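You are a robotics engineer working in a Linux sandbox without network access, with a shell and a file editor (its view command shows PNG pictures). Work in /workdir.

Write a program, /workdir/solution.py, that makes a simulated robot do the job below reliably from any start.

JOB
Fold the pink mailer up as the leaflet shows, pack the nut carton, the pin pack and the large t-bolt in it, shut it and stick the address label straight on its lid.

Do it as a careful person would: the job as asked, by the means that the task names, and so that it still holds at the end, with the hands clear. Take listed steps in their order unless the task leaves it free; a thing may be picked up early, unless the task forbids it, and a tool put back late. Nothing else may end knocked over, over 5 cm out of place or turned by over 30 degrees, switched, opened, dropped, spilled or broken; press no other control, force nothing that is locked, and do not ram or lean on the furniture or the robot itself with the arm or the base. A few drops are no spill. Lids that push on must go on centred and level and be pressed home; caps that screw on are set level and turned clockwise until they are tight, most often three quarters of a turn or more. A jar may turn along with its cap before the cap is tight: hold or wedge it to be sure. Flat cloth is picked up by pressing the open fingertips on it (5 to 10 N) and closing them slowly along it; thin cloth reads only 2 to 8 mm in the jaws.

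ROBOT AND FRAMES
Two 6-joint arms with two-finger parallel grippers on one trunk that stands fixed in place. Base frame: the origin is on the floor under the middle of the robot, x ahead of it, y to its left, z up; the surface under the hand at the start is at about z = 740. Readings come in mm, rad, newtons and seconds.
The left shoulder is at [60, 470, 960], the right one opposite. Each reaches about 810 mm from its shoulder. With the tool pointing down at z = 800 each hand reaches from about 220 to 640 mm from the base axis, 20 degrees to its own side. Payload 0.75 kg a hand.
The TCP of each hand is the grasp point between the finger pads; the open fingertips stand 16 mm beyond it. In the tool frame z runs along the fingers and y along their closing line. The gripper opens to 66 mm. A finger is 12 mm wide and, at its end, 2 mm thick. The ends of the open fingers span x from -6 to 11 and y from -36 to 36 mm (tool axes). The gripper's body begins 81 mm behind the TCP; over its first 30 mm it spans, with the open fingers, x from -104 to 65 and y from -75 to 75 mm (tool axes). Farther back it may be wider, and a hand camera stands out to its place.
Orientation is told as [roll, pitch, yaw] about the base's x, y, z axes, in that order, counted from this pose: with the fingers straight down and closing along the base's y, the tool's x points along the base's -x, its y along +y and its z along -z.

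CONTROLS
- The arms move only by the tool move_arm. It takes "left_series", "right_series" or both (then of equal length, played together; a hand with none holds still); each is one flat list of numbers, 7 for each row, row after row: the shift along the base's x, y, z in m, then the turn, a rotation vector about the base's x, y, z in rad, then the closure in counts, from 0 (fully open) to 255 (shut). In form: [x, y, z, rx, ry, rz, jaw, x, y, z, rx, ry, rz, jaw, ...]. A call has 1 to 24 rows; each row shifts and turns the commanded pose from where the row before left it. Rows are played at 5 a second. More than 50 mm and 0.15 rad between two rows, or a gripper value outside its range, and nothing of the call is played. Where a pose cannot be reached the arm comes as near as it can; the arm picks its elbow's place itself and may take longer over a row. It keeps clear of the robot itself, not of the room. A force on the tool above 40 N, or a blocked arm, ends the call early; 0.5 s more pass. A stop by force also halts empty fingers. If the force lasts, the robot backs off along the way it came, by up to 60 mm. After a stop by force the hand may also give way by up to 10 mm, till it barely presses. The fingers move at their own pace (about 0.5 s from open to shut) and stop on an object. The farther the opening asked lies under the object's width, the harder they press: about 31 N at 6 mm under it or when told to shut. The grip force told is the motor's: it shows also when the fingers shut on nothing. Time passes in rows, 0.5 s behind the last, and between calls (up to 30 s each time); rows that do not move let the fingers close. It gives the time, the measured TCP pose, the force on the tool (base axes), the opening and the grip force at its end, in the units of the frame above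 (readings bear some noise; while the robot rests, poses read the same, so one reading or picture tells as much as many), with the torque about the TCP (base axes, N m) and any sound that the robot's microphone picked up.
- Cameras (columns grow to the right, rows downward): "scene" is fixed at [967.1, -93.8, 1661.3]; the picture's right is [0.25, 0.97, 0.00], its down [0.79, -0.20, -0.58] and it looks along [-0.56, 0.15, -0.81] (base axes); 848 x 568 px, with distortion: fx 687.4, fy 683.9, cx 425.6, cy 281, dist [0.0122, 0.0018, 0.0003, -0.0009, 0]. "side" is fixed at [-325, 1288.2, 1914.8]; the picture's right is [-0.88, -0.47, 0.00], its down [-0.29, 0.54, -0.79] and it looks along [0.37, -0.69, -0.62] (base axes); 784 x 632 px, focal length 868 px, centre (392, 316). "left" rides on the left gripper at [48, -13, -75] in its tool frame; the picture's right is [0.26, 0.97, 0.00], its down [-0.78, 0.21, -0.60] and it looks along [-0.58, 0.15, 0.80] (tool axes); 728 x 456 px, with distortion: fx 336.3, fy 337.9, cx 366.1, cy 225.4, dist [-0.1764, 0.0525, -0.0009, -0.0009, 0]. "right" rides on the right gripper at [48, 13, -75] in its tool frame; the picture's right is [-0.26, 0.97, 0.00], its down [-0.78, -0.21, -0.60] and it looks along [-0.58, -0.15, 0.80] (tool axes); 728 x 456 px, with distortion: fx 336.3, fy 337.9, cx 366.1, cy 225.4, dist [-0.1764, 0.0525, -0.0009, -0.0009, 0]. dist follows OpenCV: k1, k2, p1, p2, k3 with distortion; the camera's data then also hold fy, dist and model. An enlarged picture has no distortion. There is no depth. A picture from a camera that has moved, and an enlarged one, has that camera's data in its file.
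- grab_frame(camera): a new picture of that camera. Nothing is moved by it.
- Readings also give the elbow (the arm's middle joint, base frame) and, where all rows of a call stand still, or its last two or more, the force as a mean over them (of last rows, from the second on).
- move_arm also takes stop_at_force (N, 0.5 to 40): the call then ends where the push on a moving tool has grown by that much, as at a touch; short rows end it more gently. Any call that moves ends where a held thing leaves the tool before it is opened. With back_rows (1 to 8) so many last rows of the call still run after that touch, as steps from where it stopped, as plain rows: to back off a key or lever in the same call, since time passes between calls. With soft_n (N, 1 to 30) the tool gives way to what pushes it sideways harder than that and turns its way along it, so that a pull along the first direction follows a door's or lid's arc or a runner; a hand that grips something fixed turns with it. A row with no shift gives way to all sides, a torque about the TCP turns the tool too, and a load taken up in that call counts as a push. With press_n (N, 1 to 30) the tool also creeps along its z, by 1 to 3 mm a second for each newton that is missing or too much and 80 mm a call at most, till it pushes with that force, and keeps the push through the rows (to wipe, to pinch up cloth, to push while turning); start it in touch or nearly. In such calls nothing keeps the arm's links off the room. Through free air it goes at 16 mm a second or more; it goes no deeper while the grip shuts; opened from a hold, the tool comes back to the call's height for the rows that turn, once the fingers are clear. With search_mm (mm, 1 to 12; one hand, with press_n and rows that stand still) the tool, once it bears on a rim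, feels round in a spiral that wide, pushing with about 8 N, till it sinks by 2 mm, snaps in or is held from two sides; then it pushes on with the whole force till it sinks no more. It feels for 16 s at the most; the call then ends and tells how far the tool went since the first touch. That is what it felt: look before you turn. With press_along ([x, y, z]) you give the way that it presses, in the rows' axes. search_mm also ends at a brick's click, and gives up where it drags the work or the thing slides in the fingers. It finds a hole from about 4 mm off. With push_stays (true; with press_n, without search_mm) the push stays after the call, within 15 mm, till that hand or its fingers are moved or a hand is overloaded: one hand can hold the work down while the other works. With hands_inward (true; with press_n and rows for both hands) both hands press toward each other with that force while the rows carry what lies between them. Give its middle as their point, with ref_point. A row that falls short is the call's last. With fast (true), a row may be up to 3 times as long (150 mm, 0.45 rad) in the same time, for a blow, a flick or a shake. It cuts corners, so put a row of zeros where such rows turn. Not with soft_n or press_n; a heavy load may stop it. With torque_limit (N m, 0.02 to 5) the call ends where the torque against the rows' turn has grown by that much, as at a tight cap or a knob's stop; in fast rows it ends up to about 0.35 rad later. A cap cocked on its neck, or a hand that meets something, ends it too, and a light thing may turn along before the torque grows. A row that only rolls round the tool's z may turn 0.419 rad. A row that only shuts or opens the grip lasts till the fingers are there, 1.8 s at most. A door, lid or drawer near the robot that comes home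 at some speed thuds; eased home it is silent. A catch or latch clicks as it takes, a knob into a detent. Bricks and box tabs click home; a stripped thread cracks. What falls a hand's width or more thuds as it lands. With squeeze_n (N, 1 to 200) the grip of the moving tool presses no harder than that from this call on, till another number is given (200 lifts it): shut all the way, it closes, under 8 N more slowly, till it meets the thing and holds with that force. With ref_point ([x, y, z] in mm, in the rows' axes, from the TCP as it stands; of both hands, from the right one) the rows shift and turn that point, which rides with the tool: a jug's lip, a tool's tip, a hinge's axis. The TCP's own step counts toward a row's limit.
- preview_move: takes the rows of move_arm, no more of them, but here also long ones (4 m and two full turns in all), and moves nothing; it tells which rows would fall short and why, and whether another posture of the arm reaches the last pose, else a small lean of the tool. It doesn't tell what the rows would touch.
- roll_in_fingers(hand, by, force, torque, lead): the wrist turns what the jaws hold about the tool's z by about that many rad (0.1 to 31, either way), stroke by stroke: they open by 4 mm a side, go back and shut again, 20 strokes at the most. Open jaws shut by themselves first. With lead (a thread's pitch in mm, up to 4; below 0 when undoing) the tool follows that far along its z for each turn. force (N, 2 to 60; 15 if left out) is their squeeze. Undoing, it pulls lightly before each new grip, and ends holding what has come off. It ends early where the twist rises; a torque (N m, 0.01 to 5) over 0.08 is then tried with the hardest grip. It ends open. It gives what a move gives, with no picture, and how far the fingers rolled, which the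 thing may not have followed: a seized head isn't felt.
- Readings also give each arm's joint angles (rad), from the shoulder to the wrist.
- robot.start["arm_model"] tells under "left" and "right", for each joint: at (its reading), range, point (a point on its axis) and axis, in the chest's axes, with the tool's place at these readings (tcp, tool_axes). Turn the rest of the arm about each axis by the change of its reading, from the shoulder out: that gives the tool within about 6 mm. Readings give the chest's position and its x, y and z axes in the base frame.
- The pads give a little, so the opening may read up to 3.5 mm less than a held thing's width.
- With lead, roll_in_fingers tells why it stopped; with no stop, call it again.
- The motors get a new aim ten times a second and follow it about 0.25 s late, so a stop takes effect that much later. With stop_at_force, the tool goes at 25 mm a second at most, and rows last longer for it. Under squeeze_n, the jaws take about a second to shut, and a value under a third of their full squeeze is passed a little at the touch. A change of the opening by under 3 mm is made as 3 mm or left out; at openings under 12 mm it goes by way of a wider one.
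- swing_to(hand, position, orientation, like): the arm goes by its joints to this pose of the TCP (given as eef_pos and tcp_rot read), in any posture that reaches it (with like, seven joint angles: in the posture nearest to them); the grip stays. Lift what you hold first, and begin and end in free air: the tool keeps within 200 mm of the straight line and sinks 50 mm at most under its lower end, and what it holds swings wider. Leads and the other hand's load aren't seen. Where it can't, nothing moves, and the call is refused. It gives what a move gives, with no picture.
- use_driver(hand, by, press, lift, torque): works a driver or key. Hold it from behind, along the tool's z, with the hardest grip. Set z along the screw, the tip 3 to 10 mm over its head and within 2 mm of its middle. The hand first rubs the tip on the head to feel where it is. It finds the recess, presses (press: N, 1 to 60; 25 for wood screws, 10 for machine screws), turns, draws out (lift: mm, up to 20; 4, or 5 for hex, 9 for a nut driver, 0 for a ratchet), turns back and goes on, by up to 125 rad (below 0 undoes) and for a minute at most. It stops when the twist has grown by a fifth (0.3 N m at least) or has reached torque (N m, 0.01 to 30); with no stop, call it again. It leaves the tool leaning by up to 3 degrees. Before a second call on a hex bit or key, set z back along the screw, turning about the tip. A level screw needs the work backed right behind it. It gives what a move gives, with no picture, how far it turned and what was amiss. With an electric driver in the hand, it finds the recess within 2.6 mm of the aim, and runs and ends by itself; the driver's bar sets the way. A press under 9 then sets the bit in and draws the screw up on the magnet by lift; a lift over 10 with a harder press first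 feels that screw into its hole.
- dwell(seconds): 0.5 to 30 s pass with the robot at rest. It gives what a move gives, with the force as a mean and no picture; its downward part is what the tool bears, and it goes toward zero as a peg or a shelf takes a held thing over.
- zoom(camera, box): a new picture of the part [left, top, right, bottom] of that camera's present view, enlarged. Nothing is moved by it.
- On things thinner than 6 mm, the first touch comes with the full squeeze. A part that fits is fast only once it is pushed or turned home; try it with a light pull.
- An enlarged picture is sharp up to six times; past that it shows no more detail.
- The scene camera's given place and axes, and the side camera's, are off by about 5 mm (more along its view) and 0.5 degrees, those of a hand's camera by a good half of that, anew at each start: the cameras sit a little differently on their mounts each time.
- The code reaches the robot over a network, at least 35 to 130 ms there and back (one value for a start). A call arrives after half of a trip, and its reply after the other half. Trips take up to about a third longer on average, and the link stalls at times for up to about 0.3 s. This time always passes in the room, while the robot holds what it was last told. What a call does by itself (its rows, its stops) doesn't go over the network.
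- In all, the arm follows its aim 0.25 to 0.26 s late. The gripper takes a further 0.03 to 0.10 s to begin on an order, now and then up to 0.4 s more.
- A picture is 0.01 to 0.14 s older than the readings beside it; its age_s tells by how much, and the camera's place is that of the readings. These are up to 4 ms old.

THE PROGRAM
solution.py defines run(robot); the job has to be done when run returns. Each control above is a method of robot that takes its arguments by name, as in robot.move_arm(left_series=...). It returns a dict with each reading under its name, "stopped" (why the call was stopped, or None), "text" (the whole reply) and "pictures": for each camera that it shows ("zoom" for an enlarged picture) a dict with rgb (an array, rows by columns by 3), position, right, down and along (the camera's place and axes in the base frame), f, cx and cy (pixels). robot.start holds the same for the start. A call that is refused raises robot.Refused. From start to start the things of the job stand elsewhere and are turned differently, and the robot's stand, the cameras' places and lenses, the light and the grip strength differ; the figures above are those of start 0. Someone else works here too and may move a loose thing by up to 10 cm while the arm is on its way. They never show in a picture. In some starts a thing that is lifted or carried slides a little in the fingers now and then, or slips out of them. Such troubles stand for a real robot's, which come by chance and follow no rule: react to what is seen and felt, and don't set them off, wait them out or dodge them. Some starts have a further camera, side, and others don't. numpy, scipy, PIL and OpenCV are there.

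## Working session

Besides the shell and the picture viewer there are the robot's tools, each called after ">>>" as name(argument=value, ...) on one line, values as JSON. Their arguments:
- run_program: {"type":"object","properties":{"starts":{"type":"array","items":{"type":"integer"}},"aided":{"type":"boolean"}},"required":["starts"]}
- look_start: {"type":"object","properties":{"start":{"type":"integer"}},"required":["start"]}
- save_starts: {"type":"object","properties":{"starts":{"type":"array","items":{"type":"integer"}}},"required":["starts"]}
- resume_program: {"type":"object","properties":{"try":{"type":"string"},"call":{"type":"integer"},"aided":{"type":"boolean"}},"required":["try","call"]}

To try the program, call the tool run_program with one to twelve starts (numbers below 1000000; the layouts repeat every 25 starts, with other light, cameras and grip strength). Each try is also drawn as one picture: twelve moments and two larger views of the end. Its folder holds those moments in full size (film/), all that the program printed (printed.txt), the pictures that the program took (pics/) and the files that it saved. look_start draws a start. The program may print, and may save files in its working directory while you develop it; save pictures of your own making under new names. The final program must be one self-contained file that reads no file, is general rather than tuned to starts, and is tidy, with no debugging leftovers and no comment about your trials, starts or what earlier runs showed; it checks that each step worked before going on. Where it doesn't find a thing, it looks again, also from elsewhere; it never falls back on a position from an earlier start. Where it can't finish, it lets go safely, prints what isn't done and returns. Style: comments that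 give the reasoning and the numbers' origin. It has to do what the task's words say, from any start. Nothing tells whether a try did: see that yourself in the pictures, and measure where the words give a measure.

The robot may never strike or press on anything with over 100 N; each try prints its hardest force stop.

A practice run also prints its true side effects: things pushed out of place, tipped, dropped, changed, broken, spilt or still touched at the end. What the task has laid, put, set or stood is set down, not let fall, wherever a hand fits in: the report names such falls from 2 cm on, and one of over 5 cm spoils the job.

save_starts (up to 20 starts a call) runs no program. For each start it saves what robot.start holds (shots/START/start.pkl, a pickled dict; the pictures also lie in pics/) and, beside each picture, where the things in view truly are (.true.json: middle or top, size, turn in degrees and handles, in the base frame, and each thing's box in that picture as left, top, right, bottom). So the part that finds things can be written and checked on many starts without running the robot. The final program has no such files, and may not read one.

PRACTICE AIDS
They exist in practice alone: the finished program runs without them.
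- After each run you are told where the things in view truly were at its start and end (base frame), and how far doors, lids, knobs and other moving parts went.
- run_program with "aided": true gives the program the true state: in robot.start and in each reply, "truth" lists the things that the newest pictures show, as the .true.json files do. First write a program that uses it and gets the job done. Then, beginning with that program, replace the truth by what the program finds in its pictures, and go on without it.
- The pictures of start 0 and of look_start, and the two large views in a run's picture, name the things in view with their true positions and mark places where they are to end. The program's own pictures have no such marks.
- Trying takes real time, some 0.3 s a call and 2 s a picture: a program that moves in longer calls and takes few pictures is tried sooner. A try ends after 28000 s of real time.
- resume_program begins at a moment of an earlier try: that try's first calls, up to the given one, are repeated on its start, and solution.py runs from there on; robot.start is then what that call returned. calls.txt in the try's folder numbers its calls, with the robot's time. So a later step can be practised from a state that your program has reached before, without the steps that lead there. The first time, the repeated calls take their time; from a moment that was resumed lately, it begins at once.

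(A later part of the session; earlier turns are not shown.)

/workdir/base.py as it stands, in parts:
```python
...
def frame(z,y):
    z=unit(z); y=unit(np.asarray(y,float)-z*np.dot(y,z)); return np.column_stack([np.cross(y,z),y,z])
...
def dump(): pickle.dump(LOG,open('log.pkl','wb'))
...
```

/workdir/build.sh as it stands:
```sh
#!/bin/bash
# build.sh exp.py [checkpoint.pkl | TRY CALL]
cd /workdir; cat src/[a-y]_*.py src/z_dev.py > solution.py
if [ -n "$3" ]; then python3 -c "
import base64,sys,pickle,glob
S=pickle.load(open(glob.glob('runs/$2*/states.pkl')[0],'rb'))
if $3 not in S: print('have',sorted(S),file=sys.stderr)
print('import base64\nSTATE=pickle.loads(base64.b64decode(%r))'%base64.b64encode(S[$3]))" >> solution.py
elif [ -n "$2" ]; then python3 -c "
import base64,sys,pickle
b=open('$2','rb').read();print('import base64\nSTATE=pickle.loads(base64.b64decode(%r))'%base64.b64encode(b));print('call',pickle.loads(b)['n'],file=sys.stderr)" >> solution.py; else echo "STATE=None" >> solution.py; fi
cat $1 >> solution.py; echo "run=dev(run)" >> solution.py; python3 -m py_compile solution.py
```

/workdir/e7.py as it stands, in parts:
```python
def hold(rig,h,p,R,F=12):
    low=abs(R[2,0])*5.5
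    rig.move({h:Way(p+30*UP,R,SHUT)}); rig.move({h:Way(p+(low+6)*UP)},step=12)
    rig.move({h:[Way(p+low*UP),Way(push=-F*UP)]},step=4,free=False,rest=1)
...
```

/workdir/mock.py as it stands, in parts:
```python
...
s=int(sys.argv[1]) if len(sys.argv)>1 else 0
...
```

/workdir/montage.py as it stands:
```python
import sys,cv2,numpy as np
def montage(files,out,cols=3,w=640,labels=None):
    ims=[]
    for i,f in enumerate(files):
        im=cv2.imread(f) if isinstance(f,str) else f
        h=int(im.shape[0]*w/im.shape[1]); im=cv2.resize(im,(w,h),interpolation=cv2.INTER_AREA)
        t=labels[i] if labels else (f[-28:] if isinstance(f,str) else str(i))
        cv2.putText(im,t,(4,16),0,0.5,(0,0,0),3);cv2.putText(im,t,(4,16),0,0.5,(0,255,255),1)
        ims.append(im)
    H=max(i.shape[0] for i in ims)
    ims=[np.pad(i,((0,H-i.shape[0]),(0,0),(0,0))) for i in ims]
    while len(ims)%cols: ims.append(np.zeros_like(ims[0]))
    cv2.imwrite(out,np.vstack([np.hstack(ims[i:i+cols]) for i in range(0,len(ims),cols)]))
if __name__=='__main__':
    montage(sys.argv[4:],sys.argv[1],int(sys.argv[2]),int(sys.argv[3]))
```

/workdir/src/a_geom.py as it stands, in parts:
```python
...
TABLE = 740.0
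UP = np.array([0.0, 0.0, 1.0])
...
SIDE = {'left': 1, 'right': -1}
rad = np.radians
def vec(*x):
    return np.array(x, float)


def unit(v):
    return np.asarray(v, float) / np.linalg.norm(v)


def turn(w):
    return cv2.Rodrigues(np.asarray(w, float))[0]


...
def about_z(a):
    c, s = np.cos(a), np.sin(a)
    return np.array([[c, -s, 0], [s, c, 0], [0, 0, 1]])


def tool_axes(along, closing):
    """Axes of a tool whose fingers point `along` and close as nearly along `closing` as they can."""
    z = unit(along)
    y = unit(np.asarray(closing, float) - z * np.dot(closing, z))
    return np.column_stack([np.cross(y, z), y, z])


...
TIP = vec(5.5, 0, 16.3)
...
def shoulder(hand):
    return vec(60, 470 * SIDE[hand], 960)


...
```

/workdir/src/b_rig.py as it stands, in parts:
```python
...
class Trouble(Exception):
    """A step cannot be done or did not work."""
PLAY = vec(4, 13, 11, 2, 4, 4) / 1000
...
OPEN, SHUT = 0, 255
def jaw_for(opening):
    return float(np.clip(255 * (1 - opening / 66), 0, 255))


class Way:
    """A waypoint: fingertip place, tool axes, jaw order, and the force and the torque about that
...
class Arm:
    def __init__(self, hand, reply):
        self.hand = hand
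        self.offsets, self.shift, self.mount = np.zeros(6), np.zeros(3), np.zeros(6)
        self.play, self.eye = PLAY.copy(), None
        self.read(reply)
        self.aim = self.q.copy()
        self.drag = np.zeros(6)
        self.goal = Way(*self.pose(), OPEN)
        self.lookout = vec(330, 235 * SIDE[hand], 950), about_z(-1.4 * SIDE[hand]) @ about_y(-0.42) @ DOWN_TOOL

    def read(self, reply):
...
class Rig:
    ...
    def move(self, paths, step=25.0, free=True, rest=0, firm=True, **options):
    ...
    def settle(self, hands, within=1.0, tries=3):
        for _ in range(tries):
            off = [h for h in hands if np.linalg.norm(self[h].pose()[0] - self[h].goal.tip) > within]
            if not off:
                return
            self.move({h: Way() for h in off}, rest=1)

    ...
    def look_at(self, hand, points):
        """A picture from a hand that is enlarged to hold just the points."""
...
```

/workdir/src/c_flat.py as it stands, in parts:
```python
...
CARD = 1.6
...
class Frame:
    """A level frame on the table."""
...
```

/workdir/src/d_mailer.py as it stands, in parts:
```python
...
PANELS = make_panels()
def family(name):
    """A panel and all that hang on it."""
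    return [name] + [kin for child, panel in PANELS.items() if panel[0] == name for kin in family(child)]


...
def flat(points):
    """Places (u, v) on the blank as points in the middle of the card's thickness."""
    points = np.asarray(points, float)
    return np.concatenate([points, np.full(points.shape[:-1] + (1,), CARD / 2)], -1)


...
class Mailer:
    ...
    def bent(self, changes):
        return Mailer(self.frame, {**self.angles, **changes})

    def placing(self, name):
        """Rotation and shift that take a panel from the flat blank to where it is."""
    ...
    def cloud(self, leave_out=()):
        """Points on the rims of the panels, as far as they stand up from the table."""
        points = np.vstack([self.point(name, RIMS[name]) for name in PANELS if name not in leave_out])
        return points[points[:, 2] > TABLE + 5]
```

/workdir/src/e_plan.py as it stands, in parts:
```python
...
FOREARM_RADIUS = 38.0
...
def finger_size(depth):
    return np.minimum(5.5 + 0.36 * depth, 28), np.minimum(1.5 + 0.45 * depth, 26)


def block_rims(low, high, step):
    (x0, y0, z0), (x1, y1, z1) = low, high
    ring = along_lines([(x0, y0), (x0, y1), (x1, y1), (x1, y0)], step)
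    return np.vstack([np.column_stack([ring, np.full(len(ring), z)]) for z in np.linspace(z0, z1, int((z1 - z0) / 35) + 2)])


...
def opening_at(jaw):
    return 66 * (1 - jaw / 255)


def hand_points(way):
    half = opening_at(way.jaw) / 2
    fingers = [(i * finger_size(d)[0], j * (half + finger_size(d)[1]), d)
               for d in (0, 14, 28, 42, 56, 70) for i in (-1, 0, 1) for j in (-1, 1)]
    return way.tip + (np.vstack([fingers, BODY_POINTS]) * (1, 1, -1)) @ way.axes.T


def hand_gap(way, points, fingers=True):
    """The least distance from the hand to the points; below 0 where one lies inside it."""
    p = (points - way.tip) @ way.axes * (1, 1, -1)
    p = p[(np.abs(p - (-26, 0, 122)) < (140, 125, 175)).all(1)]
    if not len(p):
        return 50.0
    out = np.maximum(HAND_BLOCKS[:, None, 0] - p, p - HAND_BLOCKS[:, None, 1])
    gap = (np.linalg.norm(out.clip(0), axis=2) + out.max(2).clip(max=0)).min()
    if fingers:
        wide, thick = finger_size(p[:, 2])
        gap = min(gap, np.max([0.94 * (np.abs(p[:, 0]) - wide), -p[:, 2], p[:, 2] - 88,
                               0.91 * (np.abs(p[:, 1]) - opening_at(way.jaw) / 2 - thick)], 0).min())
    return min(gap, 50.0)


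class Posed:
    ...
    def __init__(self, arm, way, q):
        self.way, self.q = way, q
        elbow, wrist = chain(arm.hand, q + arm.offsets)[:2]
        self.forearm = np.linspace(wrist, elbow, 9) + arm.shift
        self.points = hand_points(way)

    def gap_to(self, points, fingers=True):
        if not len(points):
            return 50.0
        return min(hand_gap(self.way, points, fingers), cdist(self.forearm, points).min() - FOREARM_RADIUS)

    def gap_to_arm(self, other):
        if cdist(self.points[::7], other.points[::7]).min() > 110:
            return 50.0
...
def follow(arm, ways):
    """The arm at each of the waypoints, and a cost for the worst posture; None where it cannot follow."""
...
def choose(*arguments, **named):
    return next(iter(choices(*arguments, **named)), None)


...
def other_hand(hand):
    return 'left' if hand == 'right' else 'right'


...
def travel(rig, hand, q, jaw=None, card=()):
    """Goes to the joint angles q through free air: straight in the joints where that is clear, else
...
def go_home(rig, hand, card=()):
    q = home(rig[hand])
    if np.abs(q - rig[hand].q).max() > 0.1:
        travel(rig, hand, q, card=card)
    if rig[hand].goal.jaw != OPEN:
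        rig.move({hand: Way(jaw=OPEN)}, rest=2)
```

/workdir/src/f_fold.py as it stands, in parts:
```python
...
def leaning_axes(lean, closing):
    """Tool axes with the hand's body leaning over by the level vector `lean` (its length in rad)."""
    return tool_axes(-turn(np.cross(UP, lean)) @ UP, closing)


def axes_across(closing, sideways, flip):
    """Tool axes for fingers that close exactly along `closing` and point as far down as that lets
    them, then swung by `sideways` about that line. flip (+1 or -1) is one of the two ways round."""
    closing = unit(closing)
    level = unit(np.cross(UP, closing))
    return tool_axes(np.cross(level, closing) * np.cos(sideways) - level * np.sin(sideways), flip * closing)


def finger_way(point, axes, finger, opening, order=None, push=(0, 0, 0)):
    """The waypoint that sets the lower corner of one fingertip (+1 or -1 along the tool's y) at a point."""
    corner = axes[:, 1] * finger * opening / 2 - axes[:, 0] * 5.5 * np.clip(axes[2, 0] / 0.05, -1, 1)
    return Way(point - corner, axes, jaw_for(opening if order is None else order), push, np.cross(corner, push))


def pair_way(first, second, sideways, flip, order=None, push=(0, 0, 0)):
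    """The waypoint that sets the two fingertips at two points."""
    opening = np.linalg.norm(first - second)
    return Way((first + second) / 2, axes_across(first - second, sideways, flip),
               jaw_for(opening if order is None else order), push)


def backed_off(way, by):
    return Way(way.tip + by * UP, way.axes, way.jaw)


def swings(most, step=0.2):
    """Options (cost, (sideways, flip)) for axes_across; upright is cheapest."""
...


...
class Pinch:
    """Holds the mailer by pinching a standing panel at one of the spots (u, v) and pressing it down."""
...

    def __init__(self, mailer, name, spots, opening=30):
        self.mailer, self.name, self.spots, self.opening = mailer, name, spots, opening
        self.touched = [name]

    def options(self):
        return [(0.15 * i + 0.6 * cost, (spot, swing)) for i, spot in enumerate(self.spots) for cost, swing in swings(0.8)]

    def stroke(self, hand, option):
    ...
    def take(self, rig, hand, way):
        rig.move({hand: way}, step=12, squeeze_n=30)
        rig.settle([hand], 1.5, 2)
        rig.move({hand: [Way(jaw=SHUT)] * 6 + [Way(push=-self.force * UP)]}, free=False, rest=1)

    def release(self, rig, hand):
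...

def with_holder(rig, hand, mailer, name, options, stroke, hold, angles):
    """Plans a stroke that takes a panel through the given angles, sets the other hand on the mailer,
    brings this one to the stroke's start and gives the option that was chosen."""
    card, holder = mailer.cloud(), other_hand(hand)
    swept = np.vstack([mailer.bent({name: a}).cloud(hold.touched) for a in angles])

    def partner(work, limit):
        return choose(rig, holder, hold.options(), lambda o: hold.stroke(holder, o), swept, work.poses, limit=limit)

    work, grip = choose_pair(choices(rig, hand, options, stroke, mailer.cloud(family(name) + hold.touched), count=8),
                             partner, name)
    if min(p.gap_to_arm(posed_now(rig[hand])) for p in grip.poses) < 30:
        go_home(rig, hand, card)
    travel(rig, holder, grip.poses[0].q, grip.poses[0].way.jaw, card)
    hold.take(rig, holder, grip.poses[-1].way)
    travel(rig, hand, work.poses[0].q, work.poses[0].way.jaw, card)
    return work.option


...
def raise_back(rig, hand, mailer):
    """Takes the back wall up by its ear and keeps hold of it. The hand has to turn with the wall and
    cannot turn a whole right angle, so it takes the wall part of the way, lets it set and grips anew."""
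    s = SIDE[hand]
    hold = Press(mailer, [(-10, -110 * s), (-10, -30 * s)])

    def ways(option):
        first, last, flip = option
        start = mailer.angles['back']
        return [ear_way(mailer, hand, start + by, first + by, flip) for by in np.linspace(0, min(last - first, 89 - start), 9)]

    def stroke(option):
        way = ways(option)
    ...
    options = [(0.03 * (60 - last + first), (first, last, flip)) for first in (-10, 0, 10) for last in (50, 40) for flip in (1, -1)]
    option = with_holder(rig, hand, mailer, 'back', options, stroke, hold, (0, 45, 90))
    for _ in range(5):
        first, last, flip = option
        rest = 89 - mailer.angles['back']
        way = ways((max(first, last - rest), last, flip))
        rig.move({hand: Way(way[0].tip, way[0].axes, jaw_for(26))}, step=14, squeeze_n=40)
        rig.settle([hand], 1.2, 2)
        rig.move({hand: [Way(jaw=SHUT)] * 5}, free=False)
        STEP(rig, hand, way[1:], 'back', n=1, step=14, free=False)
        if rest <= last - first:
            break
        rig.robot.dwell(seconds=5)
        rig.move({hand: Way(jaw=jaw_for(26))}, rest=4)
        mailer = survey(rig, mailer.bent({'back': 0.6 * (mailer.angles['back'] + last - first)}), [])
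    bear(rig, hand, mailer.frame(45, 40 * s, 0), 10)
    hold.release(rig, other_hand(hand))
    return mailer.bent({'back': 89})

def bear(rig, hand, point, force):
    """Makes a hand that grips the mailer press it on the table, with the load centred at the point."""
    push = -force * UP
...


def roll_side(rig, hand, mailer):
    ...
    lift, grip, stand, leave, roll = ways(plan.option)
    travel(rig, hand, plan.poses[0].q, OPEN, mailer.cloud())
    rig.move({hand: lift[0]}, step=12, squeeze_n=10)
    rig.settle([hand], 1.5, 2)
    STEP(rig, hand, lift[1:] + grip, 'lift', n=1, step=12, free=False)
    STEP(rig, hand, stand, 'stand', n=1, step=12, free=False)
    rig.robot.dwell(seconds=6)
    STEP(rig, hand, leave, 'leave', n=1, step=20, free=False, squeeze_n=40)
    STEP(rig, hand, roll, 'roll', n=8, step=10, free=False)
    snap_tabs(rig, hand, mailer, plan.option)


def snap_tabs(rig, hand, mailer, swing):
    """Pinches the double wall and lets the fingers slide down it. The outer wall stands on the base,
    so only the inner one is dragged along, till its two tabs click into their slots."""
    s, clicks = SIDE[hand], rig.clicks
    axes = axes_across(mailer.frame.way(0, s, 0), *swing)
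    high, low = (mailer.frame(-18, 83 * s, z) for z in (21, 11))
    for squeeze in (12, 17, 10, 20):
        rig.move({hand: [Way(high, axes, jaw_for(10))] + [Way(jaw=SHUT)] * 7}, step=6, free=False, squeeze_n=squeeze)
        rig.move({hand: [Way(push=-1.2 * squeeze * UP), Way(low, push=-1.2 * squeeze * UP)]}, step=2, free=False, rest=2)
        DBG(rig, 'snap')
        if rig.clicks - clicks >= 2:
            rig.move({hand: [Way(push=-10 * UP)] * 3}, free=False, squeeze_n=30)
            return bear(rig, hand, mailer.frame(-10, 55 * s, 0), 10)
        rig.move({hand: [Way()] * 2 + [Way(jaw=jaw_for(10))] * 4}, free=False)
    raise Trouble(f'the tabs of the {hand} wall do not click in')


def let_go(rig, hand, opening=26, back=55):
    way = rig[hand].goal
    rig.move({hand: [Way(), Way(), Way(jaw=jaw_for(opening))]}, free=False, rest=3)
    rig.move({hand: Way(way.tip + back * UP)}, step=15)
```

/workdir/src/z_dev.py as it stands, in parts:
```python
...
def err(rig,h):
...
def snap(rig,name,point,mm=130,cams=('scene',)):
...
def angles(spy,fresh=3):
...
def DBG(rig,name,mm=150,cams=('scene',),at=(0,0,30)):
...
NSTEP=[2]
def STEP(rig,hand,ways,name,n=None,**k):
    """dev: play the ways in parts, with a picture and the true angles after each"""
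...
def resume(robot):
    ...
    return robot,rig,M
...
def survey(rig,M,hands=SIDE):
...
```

```bash
cd /workdir; cat > e25.py <<'EOF'
def run(robot):
    robot,rig,M=resume(robot); T=robot.truth
    def shoot(h,point,dist,name,r=110,dirs=None):
        a=rig[h]
        if a.eye is None: rig.look(h)
        best=None
        for yaw in np.arange(0,6.28,.3):
          for lean in(0,.2,.4,.6):
            toward=unit((shoulder(h)-point)*(1,1,0)); R=leaning_axes(lean*toward,about_z(yaw)@toward)
            look=R@unit(vec(-np.sin(.27),0,np.cos(.27)))
            tip=point-dist*look-R@(a.eye.place-TIP)
            f=follow(a,[Way(tip,R,OPEN)])
            if f:
                c=f[1]+3*(1+look[2])+(0 if dirs is None else 3*(1-look@unit(dirs)))
                if best is None or c<best[0]: best=c,f[0][0].q
        travel(rig,h,best[1],OPEN,M.cloud()); rig.move({h:Way()},rest=2)
        pts=point+r*np.array([(1,0,0),(-1,0,0),(0,1,0),(0,-1,0)]); c=rig.look_at(h,pts)
        cv2.imwrite('z_%s.png'%name,c.rgb[...,::-1]); pickle.dump((c.picture,c.place,c.axes),open('z_%s.pkl'%name,'wb'))
    shoot('left',vec(*T['nut carton']['centre']),260,'items',100)
    shoot('left',vec(*T['large t-bolt']['centre']),220,'bolt',45)
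    shoot('right',vec(*T['address label']['centre']),230,'label',70)
    for k in T:
        if any(x in k for x in('bolt','carton','pack','label','board','tray')): print(T[k])
    p=vec(*T['address label']['centre']); snap(rig,'feeder',p,70,('side',))
    for h in SIDE: go_home(rig,h,M.cloud())
    snap(rig,'feeder',p,70,('side','scene')); snap(rig,'bolt',vec(*T['large t-bolt']['centre']),50,('side','scene'))
EOF
./build.sh e25.py 037 506 && python3 mock.py | tail -1
```

```text
cpu 0.2
```

>>> resume_program(try="037_start0", call=506, aided=true)

```text
start 0: the program ran to its end; ended at 705 s after 19 calls; force stops 0; side effects: none; picture: runs/038_start0/film.png
truly, at the start (base frame, mm): pink mailer middle [361.0, 2.0, 741.0], turned -93.0 degrees; nut carton middle [427.0, 401.0, 760.0], turned 60.0 degrees; pink mailer inside top [365.0, 2.0, 742.0], turned -93.0 degrees; pin pack middle [395.0, 338.0, 761.0], turned 60.0 degrees; large t-bolt middle [462.0, 461.0, 760.0], turned 60.0 degrees; address label middle [299.0, -318.0, 815.0], turned -76.0 degrees; pink mailer front wall middle [279.0, 7.0, 741.0], turned to 0.0 degrees (shut 90.0, open 0.0); pink mailer right outer wall middle [355.0, -112.0, 741.0], turned to -0.0 degrees (shut 90.0, open 0.0); pink mailer back wall middle [444.0, -2.0, 741.0], turned to -0.0 degrees (shut 90.0, open 0.0); pink mailer right front ear middle [275.0, -100.0, 741.0], turned to -0.0 degrees (shut 90.0, open 0.0); pink mailer right wall top middle [353.0, -144.0, 741.0], turned to 0.0 degrees (shut 90.0, open 0.0); pink mailer right back ear middle [436.0, -108.0, 741.0], turned to 0.0 degrees (shut 90.0, open 0.0); pink mailer right inner wall middle [352.0, -174.0, 741.0], turned to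 0.0 degrees (shut 90.0, open 0.0); pink mailer left outer wall middle [367.0, 117.0, 741.0], turned to -0.0 degrees (shut 90.0, open 0.0); pink mailer left front ear middle [286.0, 113.0, 741.0], turned to -0.0 degrees (shut 90.0, open 0.0); pink mailer left back ear middle [447.0, 105.0, 741.0], turned to 0.0 degrees (shut 90.0, open 0.0)
truly, at the end (base frame, mm): pink mailer middle [365.0, 5.0, 741.0], turned -99.0 degrees; nut carton middle [427.0, 401.0, 760.0], turned 60.0 degrees; pink mailer inside top [369.0, 5.0, 742.0], turned -99.0 degrees; pin pack middle [395.0, 338.0, 761.0], turned 60.0 degrees; large t-bolt middle [462.0, 461.0, 760.0], turned 60.0 degrees; address label middle [299.0, -318.0, 815.0], turned -76.0 degrees; pink mailer right lid wing middle [405.0, -101.0, 853.0], turned to 0.3 degrees (shut 90.0, open 0.0); label feeder middle [341.0, -308.0, 777.0], turned -76.0 degrees; pink mailer left lid wing middle [436.0, 95.0, 853.0], turned to -1.4 degrees (shut 90.0, open 0.0); pink mailer right wall top middle [352.0, -77.0, 799.0], turned to 89.2 degrees (shut 90.0, open 0.0); pink mailer left wall top middle [378.0, 88.0, 799.0], turned to 91.9 degrees (shut 90.0, open 0.0); pink mailer left front ear middle [348.0, 93.0, 769.0], turned to 89.5 degrees (shut 90.0, open 0.0); pink mailer right outer wall middle [352.0, -80.0, 770.0], turned to 89.6 degrees (shut 90.0, open 0.0); pink mailer tuck flap middle [423.0, -3.0, 929.0], turned to 0.0 degrees (shut 90.0, open 0.0); pink mailer right inner wall middle [353.0, -75.0, 771.0], turned to 91.2 degrees (shut 90.0, open 0.0); pink mailer left outer wall middle [378.0, 91.0, 770.0], turned to 89.6 degrees (shut 90.0, open 0.0)
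truly, parts that move: pink mailer front wall turns from 90 (shut) to 0 (open) degrees: 0 at the start, 0 to 89.1 on the way, 89.1 at the end; pink mailer right outer wall turns from 90 (shut) to 0 (open) degrees: -0 at the start, -0 to 90.5 on the way, 89.6 at the end; pink mailer back wall turns from 90 (shut) to 0 (open) degrees: -0 at the start, -0 to 89.6 on the way, 89.5 at the end; pink mailer right front ear turns from 90 (shut) to 0 (open) degrees: -0 at the start, -0 to 93.8 on the way, 89.5 at the end; pink mailer right wall top turns from 90 (shut) to 0 (open) degrees: 0 at the start, -4.4 to 102.8 on the way, 89.2 at the end; pink mailer right back ear turns from 90 (shut) to 0 (open) degrees: 0 at the start, 0 to 95.1 on the way, 89.5 at the end; pink mailer right inner wall turns from 90 (shut) to 0 (open) degrees: 0 at the start, 0 to 105.7 on the way, 91.2 at the end; pink mailer left outer wall turns from 90 (shut) to 0 (open) degrees: -0 at the start, -0 to 89.6 on the way, 89.6 at the end
{'name': 'nut carton', 'centre': [427.0, 401.0, 760.0], 'size': [30.0, 78.0, 17.0], 'yaw': 60.0, 'tilt': 0, 'foot_top_z': [752.0, 769.0], 'call': 518}
{'name': 'pin pack', 'centre': [395.0, 338.0, 761.0], 'size': [20.0, 70.0, 18.0], 'yaw': 60.0, 'tilt': 0, 'foot_top_z': [752.0, 770.0], 'call': 518}
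{'name': 'large t-bolt', 'centre': [462.0, 461.0, 760.0], 'size': [34.0, 90.0, 16.0], 'yaw': 60.0, 'tilt': 0, 'foot_top_z': [752.0, 768.0], 'call': 518}
{'name': 'address label', 'centre': [299.0, -318.0, 815.0], 'size': [60.0, 80.0, 0.0], 'yaw': -76.0, 'tilt': 0, 'foot_top_z': [814.0, 816.0], 'call': 518}
{'name': 'label feeder', 'centre': [341.0, -308.0, 777.0], 'size': [120.0, 118.0, 75.0], 'yaw': -76.0, 'tilt': 0, 'foot_top_z': [740.0, 815.0], 'call': 518}
{'name': 'sample board', 'centre': [427.0, 401.0, 749.0], 'size': [190.0, 120.0, 18.0], 'yaw': 60.0, 'tilt': 0, 'foot_top_z': [740.0, 758.0], 'call': 518}
last call 525
```

```bash
cd /workdir && ls runs/038_start0 && R=runs/038_start0 && python3 montage.py v/a.png 3 560 $R/z_items.png $R/z_bolt.png $R/z_label.png $R/s_*feeder_side.jpg $R/s_*bolt_scene.jpg && echo ok
```

```text
calls.txt
film
film.png
pics
printed.txt
s_519_feeder_side.jpg
s_522_feeder_side.jpg
s_523_feeder_scene.jpg
s_524_bolt_side.jpg
s_525_bolt_scene.jpg
solution.py
states.pkl
z_bolt.pkl
z_bolt.png
z_items.pkl
z_items.png
z_label.pkl
z_label.png
ok
```

View /workdir/v/a.png

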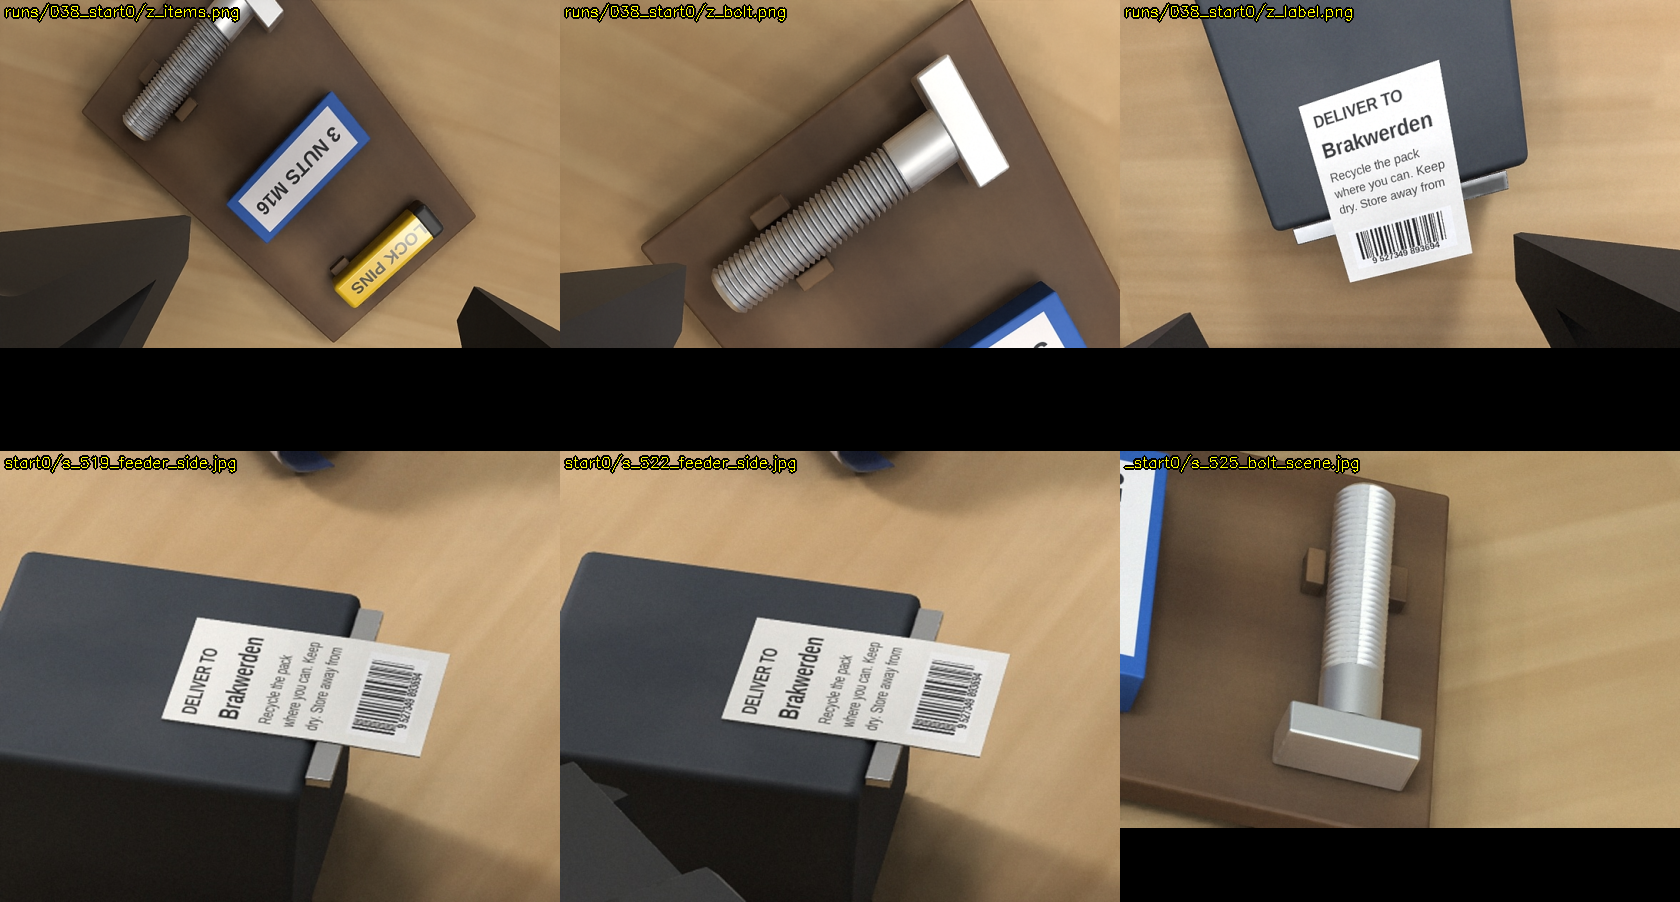

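```bash
cd /workdir && python3 - <<'EOF'
p='/workdir/src/f_fold.py'; s=open(p).read()
# hard shut first, then light slides
s=s.replace("""    for squeeze in (12, 17, 10, 20):
        rig.move({hand: [Way(high, axes, jaw_for(10))]""","""    rig.move({hand: [Way(jaw=SHUT)] * 5}, free=False)
    for squeeze in (12, 17, 10, 20):
        rig.move({hand: [Way(high, axes, jaw_for(10))]""")
s=s.replace("""    s, clicks = SIDE[hand], rig.clicks
""","""    s = SIDE[hand]
""").replace("def snap_tabs(rig, hand, mailer, swing):","def snap_tabs(rig, hand, mailer, swing, clicks):")
s=s.replace("""    STEP(rig, hand, roll, 'roll', n=8, step=10, free=False)
    snap_tabs(rig, hand, mailer, plan.option)""","""    clicks = rig.clicks
    STEP(rig, hand, roll, 'roll', n=2, step=10, free=False)
    snap_tabs(rig, hand, mailer, plan.option, clicks)""")
s=s.replace('''    def __init__(self, mailer, name, spots, opening=30):
        self.mailer, self.name, self.spots, self.opening = mailer, name, spots, opening
        self.touched = [name]

    def options(self):
        return [(0.15 * i + 0.6 * cost, (spot, swing)) for i, spot in enumerate(self.spots) for cost, swing in swings(0.8)]
''','''    def __init__(self, mailer, name, spots, opening=30, touched=(), centre=None):
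        self.mailer, self.name, self.spots, self.opening = mailer, name, spots, opening
        self.touched, self.centre = [name, *touched], centre

    def options(self):
        return [(0.15 * i + 0.6 * cost, (spot, swing)) for i, spot in enumerate(self.spots) for cost, swing in swings(0.8)]
''')
s=s.replace('''        rig.move({hand: [Way(jaw=SHUT)] * 6 + [Way(push=-self.force * UP)]}, free=False, rest=1)
''','''        rig.move({hand: [Way(jaw=SHUT)] * 5}, free=False)
        bear(rig, hand, way.tip if self.centre is None else self.centre, self.force)
''')
open(p,'w').write(s)

p='/workdir/src/e_plan.py'; s=open(p).read()
s=s.replace("""        self.points = hand_points(way)

    def gap_to(self, points, fingers=True):
        if not len(points):
            return 50.0
        return min(hand_gap(self.way, points, fingers), cdist(self.forearm, points).min() - FOREARM_RADIUS)
""","""        self.points = hand_points(way)
        self.load = way.tip + arm.load @ way.axes.T

    def gap_to(self, points):
        if not len(points):
            return 50.0
        return min(hand_gap(self.way, points), cdist(self.forearm, points).min() - FOREARM_RADIUS,
                   cdist(self.load, points).min(initial=60) - 4)
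""")
s=s.replace("def hand_gap(way, points, fingers=True):","def hand_gap(way, points):")
s=s.replace("""    if fingers:
        wide, thick = finger_size(p[:, 2])
        gap = min(gap, np.max([0.94 * (np.abs(p[:, 0]) - wide), -p[:, 2], p[:, 2] - 88,
                               0.91 * (np.abs(p[:, 1]) - opening_at(way.jaw) / 2 - thick)], 0).min())
    return min(gap, 50.0)""","""    wide, thick = finger_size(p[:, 2])
    fingers = np.max([0.94 * (np.abs(p[:, 0]) - wide), -p[:, 2], p[:, 2] - 88,
                      0.91 * (np.abs(p[:, 1]) - opening_at(way.jaw) / 2 - thick)], 0)
    return min(gap, fingers.min(), 50.0)""")
open(p,'w').write(s)
p='/workdir/src/b_rig.py'; s=open(p).read()
s=s.replace("self.play, self.eye = PLAY.copy(), None","self.play, self.eye, self.load = PLAY.copy(), None, np.zeros((0, 3))")
open(p,'w').write(s)
EOF
cat > src/g_pack.py <<'EOF'


# ---------------------------------------------------------------------------------------------
# Packing and shutting.
# ---------------------------------------------------------------------------------------------
class Item:
    """size: length, width, height; the grip is `balance` from the middle, where the item is `waist` wide."""

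    def __init__(self, name, size, waist, balance, squeeze, place):
        self.name, self.size, self.waist, self.balance, self.squeeze, self.place = name, vec(*size), waist, balance, squeeze, place
        half = self.size / 2
        self.rims = block_rims((-half[0], -half[1], 0), (half[0], half[1], self.size[2]), 15)


ITEMS = [Item('nut carton', (78, 30, 17), 30, 0, 8, 0), Item('pin pack', (70, 20, 18), 20, 3, 8, -39),
         Item('large t-bolt', (90, 34, 16), 16, 9, 25, 40)]


def best_hand(rig, options, stroke, card, what, limit=8.0):
    plans = {hand: choose(rig, hand, options, stroke, card, limit=limit) for hand in SIDE}
    hand = min(SIDE, key=lambda h: plans[h].cost if plans[h] else np.inf)
    if not plans[hand]:
        raise Trouble(f'the hands cannot get at the {what}')
    print('plan', what, hand, np.round(np.hstack(plans[hand].option), 2).tolist(), round(plans[hand].cost, 2))
    return hand, plans[hand]


def pack(rig, mailer, item, lies):
    """Takes an item from where it lies (a frame at the middle of its foot) into the box."""
    def grip(frame, swing, opening):
        axes = axes_across(frame.way(0, 1, 0), *swing)
        return Way(frame(item.balance, 0, 3 + 5.5 * abs(axes[2, 0])), axes, jaw_for(item.waist + opening))

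    def ways(option):
        swing, spin = option
        goal = Frame(*mailer.frame(3, item.place, 0)[:2], mailer.frame.yaw + spin, TABLE + CARD)
        return grip(lies, swing, 22), grip(goal, swing, 6)

    def stroke(option):
        take, put = ways(option)
        return [backed_off(take, 45), take, backed_off(take, 65), backed_off(put, 80), backed_off(put, 40), put]

    card = mailer.cloud()
    hand, plan = best_hand(rig, [(cost, (swing, spin)) for cost, swing in swings(0.6, 0.1) for spin in (0, np.pi)],
                           stroke, card, item.name)
    arm, (take, put) = rig[hand], ways(plan.option)
    go_home(rig, other_hand(hand), card)
    travel(rig, hand, plan.poses[0].q, take.jaw, card)
    rig.move({hand: backed_off(take, 20)}, step=15, squeeze_n=item.squeeze)
    rig.settle([hand], 1.2, 2)
    rig.move({hand: [take] + [Way(jaw=SHUT)] * 8}, step=8, free=False)
    print('   gripped', err(rig, hand))
    arm.load = (lies(item.rims) - take.tip) @ take.axes
    rig.move({hand: [Way(take.tip + by * UP) for by in (10, 65)]}, step=14)
    travel(rig, hand, plan.poses[3].q, card=card)
    rig.settle([hand], 1.5, 2)
    DBG(rig, 'over', cams=('scene', hand))
    rig.move({hand: Way(put.tip + 8 * UP)}, step=14)
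    rig.settle([hand], 1.5, 1)
    rig.move({hand: [Way(put.tip - 0.5 * UP)] * 2 + [Way(jaw=put.jaw)] * 6}, step=3, free=False)
    arm.load = np.zeros((0, 3))
    DBG(rig, 'put', cams=('scene', hand))
    rig.move({hand: backed_off(put, 80)}, step=14)


class LidPinch(Pinch):
    """Holds the upright lid from the side, across the crease of a wing."""
    force = 6

    def __init__(self, mailer, side):
        super().__init__(mailer, 'lid', [(u, 58 * SIDE[side]) for u in (172, 160)], 36, [side + ' wing', 'back'])
        self.outward = mailer.frame.way(0, SIDE[side], 0)

    def options(self):
        return [(0.15 * i + (abs(lean) - 1.1) ** 2, (spot, (lean, flip))) for i, spot in enumerate(self.spots)
                for lean in (-1.5, -1.3, -1.1, -0.9, 0.9, 1.1, 1.3, 1.5) for flip in (1, -1)]

    def stroke(self, hand, option):
        way = super().stroke(hand, option)[-1]
        return [Way(way.tip + by * self.outward, way.axes, way.jaw) for by in (85, 55, 25, 0)]

    def release(self, rig, hand):
        let_go(rig, hand, self.opening, 85 * self.outward)


def wall_pinch(mailer, side):
    """A hold on a finished side wall."""
    s = SIDE[side]
    return Pinch(mailer, side + ' outer', [(u, s * (85.5 + 32)) for u in (-25, -10, -35)], 26,
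                 [side + part for part in (' top', ' inner', ' front ear', ' back ear')], mailer.frame(-10, 55 * s, 0))


def fold_on_lid(rig, hand, mailer, name, places, radius, hold, end, seconds):
    """Folds the flap or a wing of the upright lid. Both fingers start behind it; the front one takes
    it round, and the back one stays behind the lid to squeeze against."""
    _, point, out, _ = PANELS[name]
    axes = mailer.placing('lid')[0]
    outward, inward, start = axes @ vec(*out, 0), axes[:, 2], mailer.angles[name]

    def ways(option):
        place, swing, flip = option
        origin = mailer.point('lid', flat(place))
        tool = tool_axes(-turn(swing * inward) @ outward, flip * inward)

        def way(angle, clear=0.0):
            ray, back = (outward * np.cos(rad(a)) + inward * np.sin(rad(a)) for a in (angle, angle - 90))
            tip = origin + radius * ray + (np.interp(angle, (60, 120), (2.5, CARD / 2)) + clear) * back
            opening = max((tip - origin) @ inward, 0) + np.interp(angle, (90, 130, 175), (20, 4, CARD / 2))
            return Way(tip - inward * opening / 2, tool, jaw_for(opening))

        near, left = way(start, 10), way(0.5 * end, 12)
        enter = [Way(near.tip + 45 * outward, tool, near.jaw), near]
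        leave = [way(a, 2) for a in np.linspace(end, 0.6 * end, 4)] + [left, Way(left.tip + 40 * outward, tool, left.jaw)]
        return enter, [way(a) for a in np.linspace(start, end, 13)], leave

    def stroke(option):
        enter, fold, leave = ways(option)
        return [enter[0], *fold[::3], leave[-1]]

    options = [(0.15 * i + swing ** 2, (place, swing, flip)) for i, place in enumerate(places)
               for swing in np.arange(-0.8, 0.81, 0.2) for flip in (1, -1)]
    enter, fold, leave = ways(with_holder(rig, hand, mailer, name, options, stroke, hold, (0, 90), ['lid']))
    rig.move({hand: enter[1]}, step=15, squeeze_n=15)
    rig.settle([hand], 2, 1)
    STEP(rig, hand, fold + [Way()] * int(2 + 5 * seconds), name, step=12, free=False)
    rig.move({hand: leave}, step=16, free=False)
    hold.release(rig, other_hand(hand))


def shut_lid(rig, mailer):
    """The back finger lowers the lid while the front one bends the flap in till it is past the front wall."""
    lid, flap = mailer.angles['lid'], mailer.angles['flap']

    def ways(option):
        v, (sideways, flip) = option

        def on_lid(angle, reach):
            return mailer.bent({'lid': angle}).point('lid', (111.5 + reach, v, 0))

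        def lowering(angle, reach, tilt, opening=66, push=(0, 0, 0)):
            closing = mailer.frame.way(np.cos(rad(tilt)), 0, np.sin(rad(tilt)))
            return finger_way(on_lid(angle, reach), axes_across(closing, sideways, flip), flip, opening, push=push)

        def tucking(angle, bend, reach):
            on_flap = mailer.bent({'lid': angle, 'flap': bend}).point('flap', (215.5 + 32, v, 0))
            return pair_way(on_lid(angle, reach), on_flap, sideways, flip)

        tuck = [lowering(a, 85, np.interp(a, (0, 30), (0, 8))) for a in np.linspace(min(lid, 30) - 4, 32, 5)]
        tuck += [tucking(*at) for at in ((42, min(flap, 90), 85), (47, 100, 80), (52, 111, 76), (57, 112, 74), (62, 111, 72), (67, 108, 70))]
        press = [lowering(69, 70, 22, 56), lowering(76, 78, 12), lowering(84, 86, 4), lowering(90, 90, 2),
                 lowering(91, 90, 2, push=-10 * UP)]
        return tuck, press

    def stroke(option):
        tuck, press = ways(option)
        return [backed_off(tuck[0], 50), *tuck[::2], press[-1], backed_off(press[-1], 40)]

    options = [(abs(v) / 100 + 2 * cost, (v, swing)) for v in (-45, -25, 0, 25, 45) for cost, swing in swings(0.6)]
    hand, plan = best_hand(rig, options, stroke, (), 'lid')
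    tuck, press = ways(plan.option)
    go_home(rig, other_hand(hand), mailer.cloud())
    travel(rig, hand, plan.poses[0].q, OPEN, mailer.cloud())
    rig.move({hand: tuck[0]}, step=15, squeeze_n=20)
    STEP(rig, hand, tuck[1:], 'tuck', n=5, step=10, free=False)
    STEP(rig, hand, press + [Way(push=-10 * UP)] * 10, 'press', n=3, step=8, free=False)
    rig.move({hand: backed_off(press[-2], 40)}, step=8)
EOF
python3 - <<'EOF'
p='/workdir/src/f_fold.py'; s=open(p).read()
s=s.replace("def with_holder(rig, hand, mailer, name, options, stroke, hold, angles):","def with_holder(rig, hand, mailer, name, options, stroke, hold, angles, touched=()):")
s=s.replace("mailer.cloud(family(name) + hold.touched), count=8)","mailer.cloud([*family(name), *hold.touched, *touched]), count=8)")
s=s.replace("def let_go(rig, hand, opening=26, back=55):","def let_go(rig, hand, opening=26, away=55 * UP):").replace("Way(way.tip + back * UP)}, step=15)","Way(way.tip + away)}, step=15)")
open(p,'w').write(s)
EOF
cat >> src/z_dev.py <<'EOF'
def true_item(rig,item):
    t=rig.robot.truth[item.name]; yaw=rad(t['yaw']-90)
    return Frame(t['centre'][0]-1,t['centre'][1],yaw,t['foot_top_z'][0])
EOF
cat > e26.py <<'EOF'
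NSTEP[0]=3
def run(robot):
    robot,rig,M=resume(robot); mock=robot.start.get('mock')
    M=M.bent({'back':89.5,'front':89,'right inner':91,'right top':89,'right outer':89.6})
    def after(guess,hands=SIDE):
        nonlocal M
        M=survey(rig,M.bent(guess),hands); print('== call',robot.n,'t',robot.t,guess)
    for item in ITEMS: pack(rig,M,item,true_item(rig,item))
    after({})
    fold_on_lid(rig,'left',M,'flap',[(215.5,v) for v in(30,45)],40,LidPinch(M,'right'),145,3); after({'flap':80})
    for h,s in SIDE.items():
        fold_on_lid(rig,h,M,h+' wing',[(u,77.5*s) for u in(150,158)],36,wall_pinch(M,other_hand(h)),175,0); after({h+' wing':92})
    shut_lid(rig,M); after({'lid':90,'flap':90}); DBG(rig,'shut')
EOF
./build.sh e26.py 037 506 && python3 mock.py | grep -v " box " | cut -c1-200
```

```text
plan nut carton left [-0.0, 1.0, 3.14] 0.05
   gripped l dP [-0.6  2.1 -2.5] dR 0.7 F [0. 0. 0.] op 0.0
plan pin pack left [-0.1, 1.0, 3.14] 0.95
   gripped l dP [ 1.  -0.5 -2.5] dR 0.2 F [0. 0. 0.] op 0.0
plan large t-bolt left [-0.0, 1.0, 3.14] 0.57
   gripped l dP [ 0.4  0.  -2.9] dR 0.0 F [0. 0. 0.] op 0.0
== call 554 t 111.9 {}
plan flap ([215.5, 30.0, 0.4, 1.0], 0.61) ([172.0, -58.0, 1.1, 1.0], 0.21)
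== call 575 t 159.79999999999998 {'flap': 80}
plan left wing ([150.0, 77.5, -0.0, -1.0], 0.23) ([-10.0, -117.5, 0.4, -1.0], 2.13)
== call 596 t 206.89999999999995 {'left wing': 92}
plan right wing ([150.0, -77.5, 0.6, 1.0], 0.55) ([-10.0, 117.5, -0.6, -1.0], 2.67)
== call 615 t 246.99999999999991 {'right wing': 92}
plan lid right [0.0, -0.2, -1.0] 0.1
== call 627 t 271.79999999999984 {'lid': 90, 'flap': 90}
last call 627
cpu 3.1
```

>>> resume_program(try="037_start0", call=506, aided=true)

```text
start 0: the program crashed; ended at 814 s after 74 calls; force stops 0; side effects: parcel lid is still touched; picture: runs/039_start0/film.png
truly, at the start (base frame, mm): pink mailer middle [361.0, 2.0, 741.0], turned -93.0 degrees; nut carton middle [427.0, 401.0, 760.0], turned 60.0 degrees; pink mailer inside top [365.0, 2.0, 742.0], turned -93.0 degrees; pin pack middle [395.0, 338.0, 761.0], turned 60.0 degrees; large t-bolt middle [462.0, 461.0, 760.0], turned 60.0 degrees; address label middle [299.0, -318.0, 815.0], turned -76.0 degrees; pink mailer front wall middle [279.0, 7.0, 741.0], turned to 0.0 degrees (shut 90.0, open 0.0); pink mailer right outer wall middle [355.0, -112.0, 741.0], turned to -0.0 degrees (shut 90.0, open 0.0); pink mailer back wall middle [444.0, -2.0, 741.0], turned to -0.0 degrees (shut 90.0, open 0.0); pink mailer right front ear middle [275.0, -100.0, 741.0], turned to -0.0 degrees (shut 90.0, open 0.0); pink mailer right wall top middle [353.0, -144.0, 741.0], turned to 0.0 degrees (shut 90.0, open 0.0); pink mailer right back ear middle [436.0, -108.0, 741.0], turned to 0.0 degrees (shut 90.0, open 0.0); pink mailer right inner wall middle [352.0, -174.0, 741.0], turned to 0.0 degrees (shut 90.0, open 0.0); pink mailer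 left outer wall middle [367.0, 117.0, 741.0], turned to -0.0 degrees (shut 90.0, open 0.0); pink mailer left front ear middle [286.0, 113.0, 741.0], turned to -0.0 degrees (shut 90.0, open 0.0); pink mailer left back ear middle [447.0, 105.0, 741.0], turned to 0.0 degrees (shut 90.0, open 0.0)
truly, at the end (base frame, mm): pink mailer middle [372.0, 5.0, 741.0], turned -101.0 degrees; nut carton middle [365.0, 3.0, 751.0], turned -98.0 degrees; pink mailer inside top [376.0, 4.0, 742.0], turned -101.0 degrees; pin pack middle [363.0, -36.0, 751.0], turned -98.0 degrees; large t-bolt middle [378.0, 41.0, 750.0], turned -99.0 degrees; address label middle [299.0, -318.0, 815.0], turned -76.0 degrees; pink mailer right lid wing middle [407.0, -102.0, 853.0], turned to 0.3 degrees (shut 90.0, open 0.0); pink mailer lid middle [426.0, -5.0, 852.0], turned to -0.9 degrees (shut 90.0, open 0.0); pink mailer tuck flap middle [428.0, -5.0, 930.0], turned to -0.1 degrees (shut 90.0, open 0.0); pink mailer right wall top middle [356.0, -77.0, 800.0], turned to 89.2 degrees (shut 90.0, open 0.0); pink mailer right back ear middle [385.0, -83.0, 769.0], turned to 89.5 degrees (shut 90.0, open 0.0); pink mailer right inner wall middle [356.0, -75.0, 771.0], turned to 91.1 degrees (shut 90.0, open 0.0); pink mailer right outer wall middle [355.0, -79.0, 771.0], turned to 89.6 degrees (shut 90.0, open 0.0); pink mailer back wall middle [424.0, -5.0, 770.0], turned to 89.5 degrees (shut 90.0, open 0.0); pink mailer left lid wing middle [445.0, 92.0, 853.0], turned to -1.4 degrees (shut 90.0, open 0.0); pink mailer front wall middle [319.0, 15.0, 770.0], turned to 89.4 degrees (shut 90.0, open 0.0)
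truly, parts that move: pink mailer front wall turns from 90 (shut) to 0 (open) degrees: 0 at the start, 0 to 89.4 on the way, 89.4 at the end; pink mailer right outer wall turns from 90 (shut) to 0 (open) degrees: -0 at the start, -0 to 89.6 on the way, 89.6 at the end; pink mailer back wall turns from 90 (shut) to 0 (open) degrees: -0 at the start, -0 to 89.6 on the way, 89.5 at the end; pink mailer right front ear turns from 90 (shut) to 0 (open) degrees: -0 at the start, -0 to 89.5 on the way, 89.5 at the end; pink mailer right wall top turns from 90 (shut) to 0 (open) degrees: 0 at the start, 0 to 89.2 on the way, 89.2 at the end; pink mailer right back ear turns from 90 (shut) to 0 (open) degrees: 0 at the start, 0 to 89.5 on the way, 89.5 at the end; pink mailer right inner wall turns from 90 (shut) to 0 (open) degrees: 0 at the start, 0 to 91.2 on the way, 91.1 at the end; pink mailer left outer wall turns from 90 (shut) to 0 (open) degrees: -0 at the start, -0 to 89.6 on the way, 89.5 at the end
top=89 | l dP [ 1.4  1.2 -3.1] dR 0.4 F [  7.8 -13.   -1.7] op 19.6
   544 put box [372.0, 5.0, 741.0] yaw -12 tilt 0 | B=89 F=89 LFear=89 Linner=88 RBear=89 Rinner=91 Router=89 Rtop=89 | l dP [ 0.7 -3.8  3.6] dR 1.0 F [-2.5  5.2  2.9] op 25.4
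plan large t-bolt left [-0.0, 1.0, 3.14] 0.57
   gripped l dP [-0.7  0.  -0.2] dR 0.3 F [ 2.1 -0.7  4.5] op 14.8
   558 over box [372.0, 5.0, 741.0] yaw -12 tilt 0 | B=89 F=89 LBear=89 LFear=89 Linner=88 Louter=89 Ltop=91 | l dP [-0.4  1.9 -2.7] dR 1.0 F [ 5.4 -8.1 -4.4] op 14.8
   563 put box [371.0, 6.0, 741.0] yaw -11 tilt 0 | B=89 F=89 LBear=89 LFear=89 Linner=88 Louter=89 Ltop=91 RFear=89 Rinner=91 Router=89 | l dP [ 1.6 -3.2  2.6] dR 0.9 F [-2.3  3.5  1.6] op 21.8
   seen 569 box [371.0, 6.0, 741.0] yaw -11 tilt 0 | LFear=89 Linner=88 Louter=89 Ltop=91 Router=89 Rtop=89
== call 573 t 797.6 {}
plan flap ([215.5, 30.0, 0.4, 1.0], 1.86) ([172.0, -58.0, 1.1, 1.0], 0.22)
   ! call 580 left hand out of reach, approached as far as the arm can: row 5 (row 5: the arm is stretched; short by 3.0 mm and 0.052 rad)
last call 580
Traceback (most recent call last):
  File "solution.py", line 1354, in run
    try: f(robot)
         ~^^^^^^^
  File "solution.py", line 1464, in run
    fold_on_lid(rig,'left',M,'flap',[(215.5,v) for v in(30,45)],40,LidPinch(M,'right'),145,3); after({'flap':80})
    ~~~~~~~~~~~^^^^^^^^^^^^^^^^^^^^^^^^^^^^^^^^^^^^^^^^^^^^^^^^^^^^^^^^^^^^^^^^^^^^^^^^^^^^^^
  File "solution.py", line 1245, in fold_on_lid
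    enter, fold, leave = ways(with_holder(rig, hand, mailer, name, options, stroke, hold, (0, 90), ['lid']))
                              ~~~~~~~~~~~^^^^^^^^^^^^^^^^^^^^^^^^^^^^^^^^^^^^^^^^^^^^^^^^^^^^^^^^^^^^^^^^^^
  File "solution.py", line 853, in with_holder
    travel(rig, hand, work.poses[0].q, work.poses[0].way.jaw, card)
    ~~~~~~^^^^^^^^^^^^^^^^^^^^^^^^^^^^^^^^^^^^^^^^^^^^^^^^^^^^^^^^^
  File "solution.py", line 732, in travel
    rig.move({hand: [p.way for p in best[1]]}, step=48, firm=True)
    ~~~~~~~~^^^^^^^^^^^^^^^^^^^^^^^^^^^^^^^^^^^^^^^^^^^^^^^^^^^^^^
  File "solution.py", line 1350, in _logged
    return _move(rig,*a,**k)
  File "solution.py", line 305, in move
    raise Trouble(f"a move was stopped: {failure}")
<run_path>.Trouble: a move was stopped: a row fell short
```

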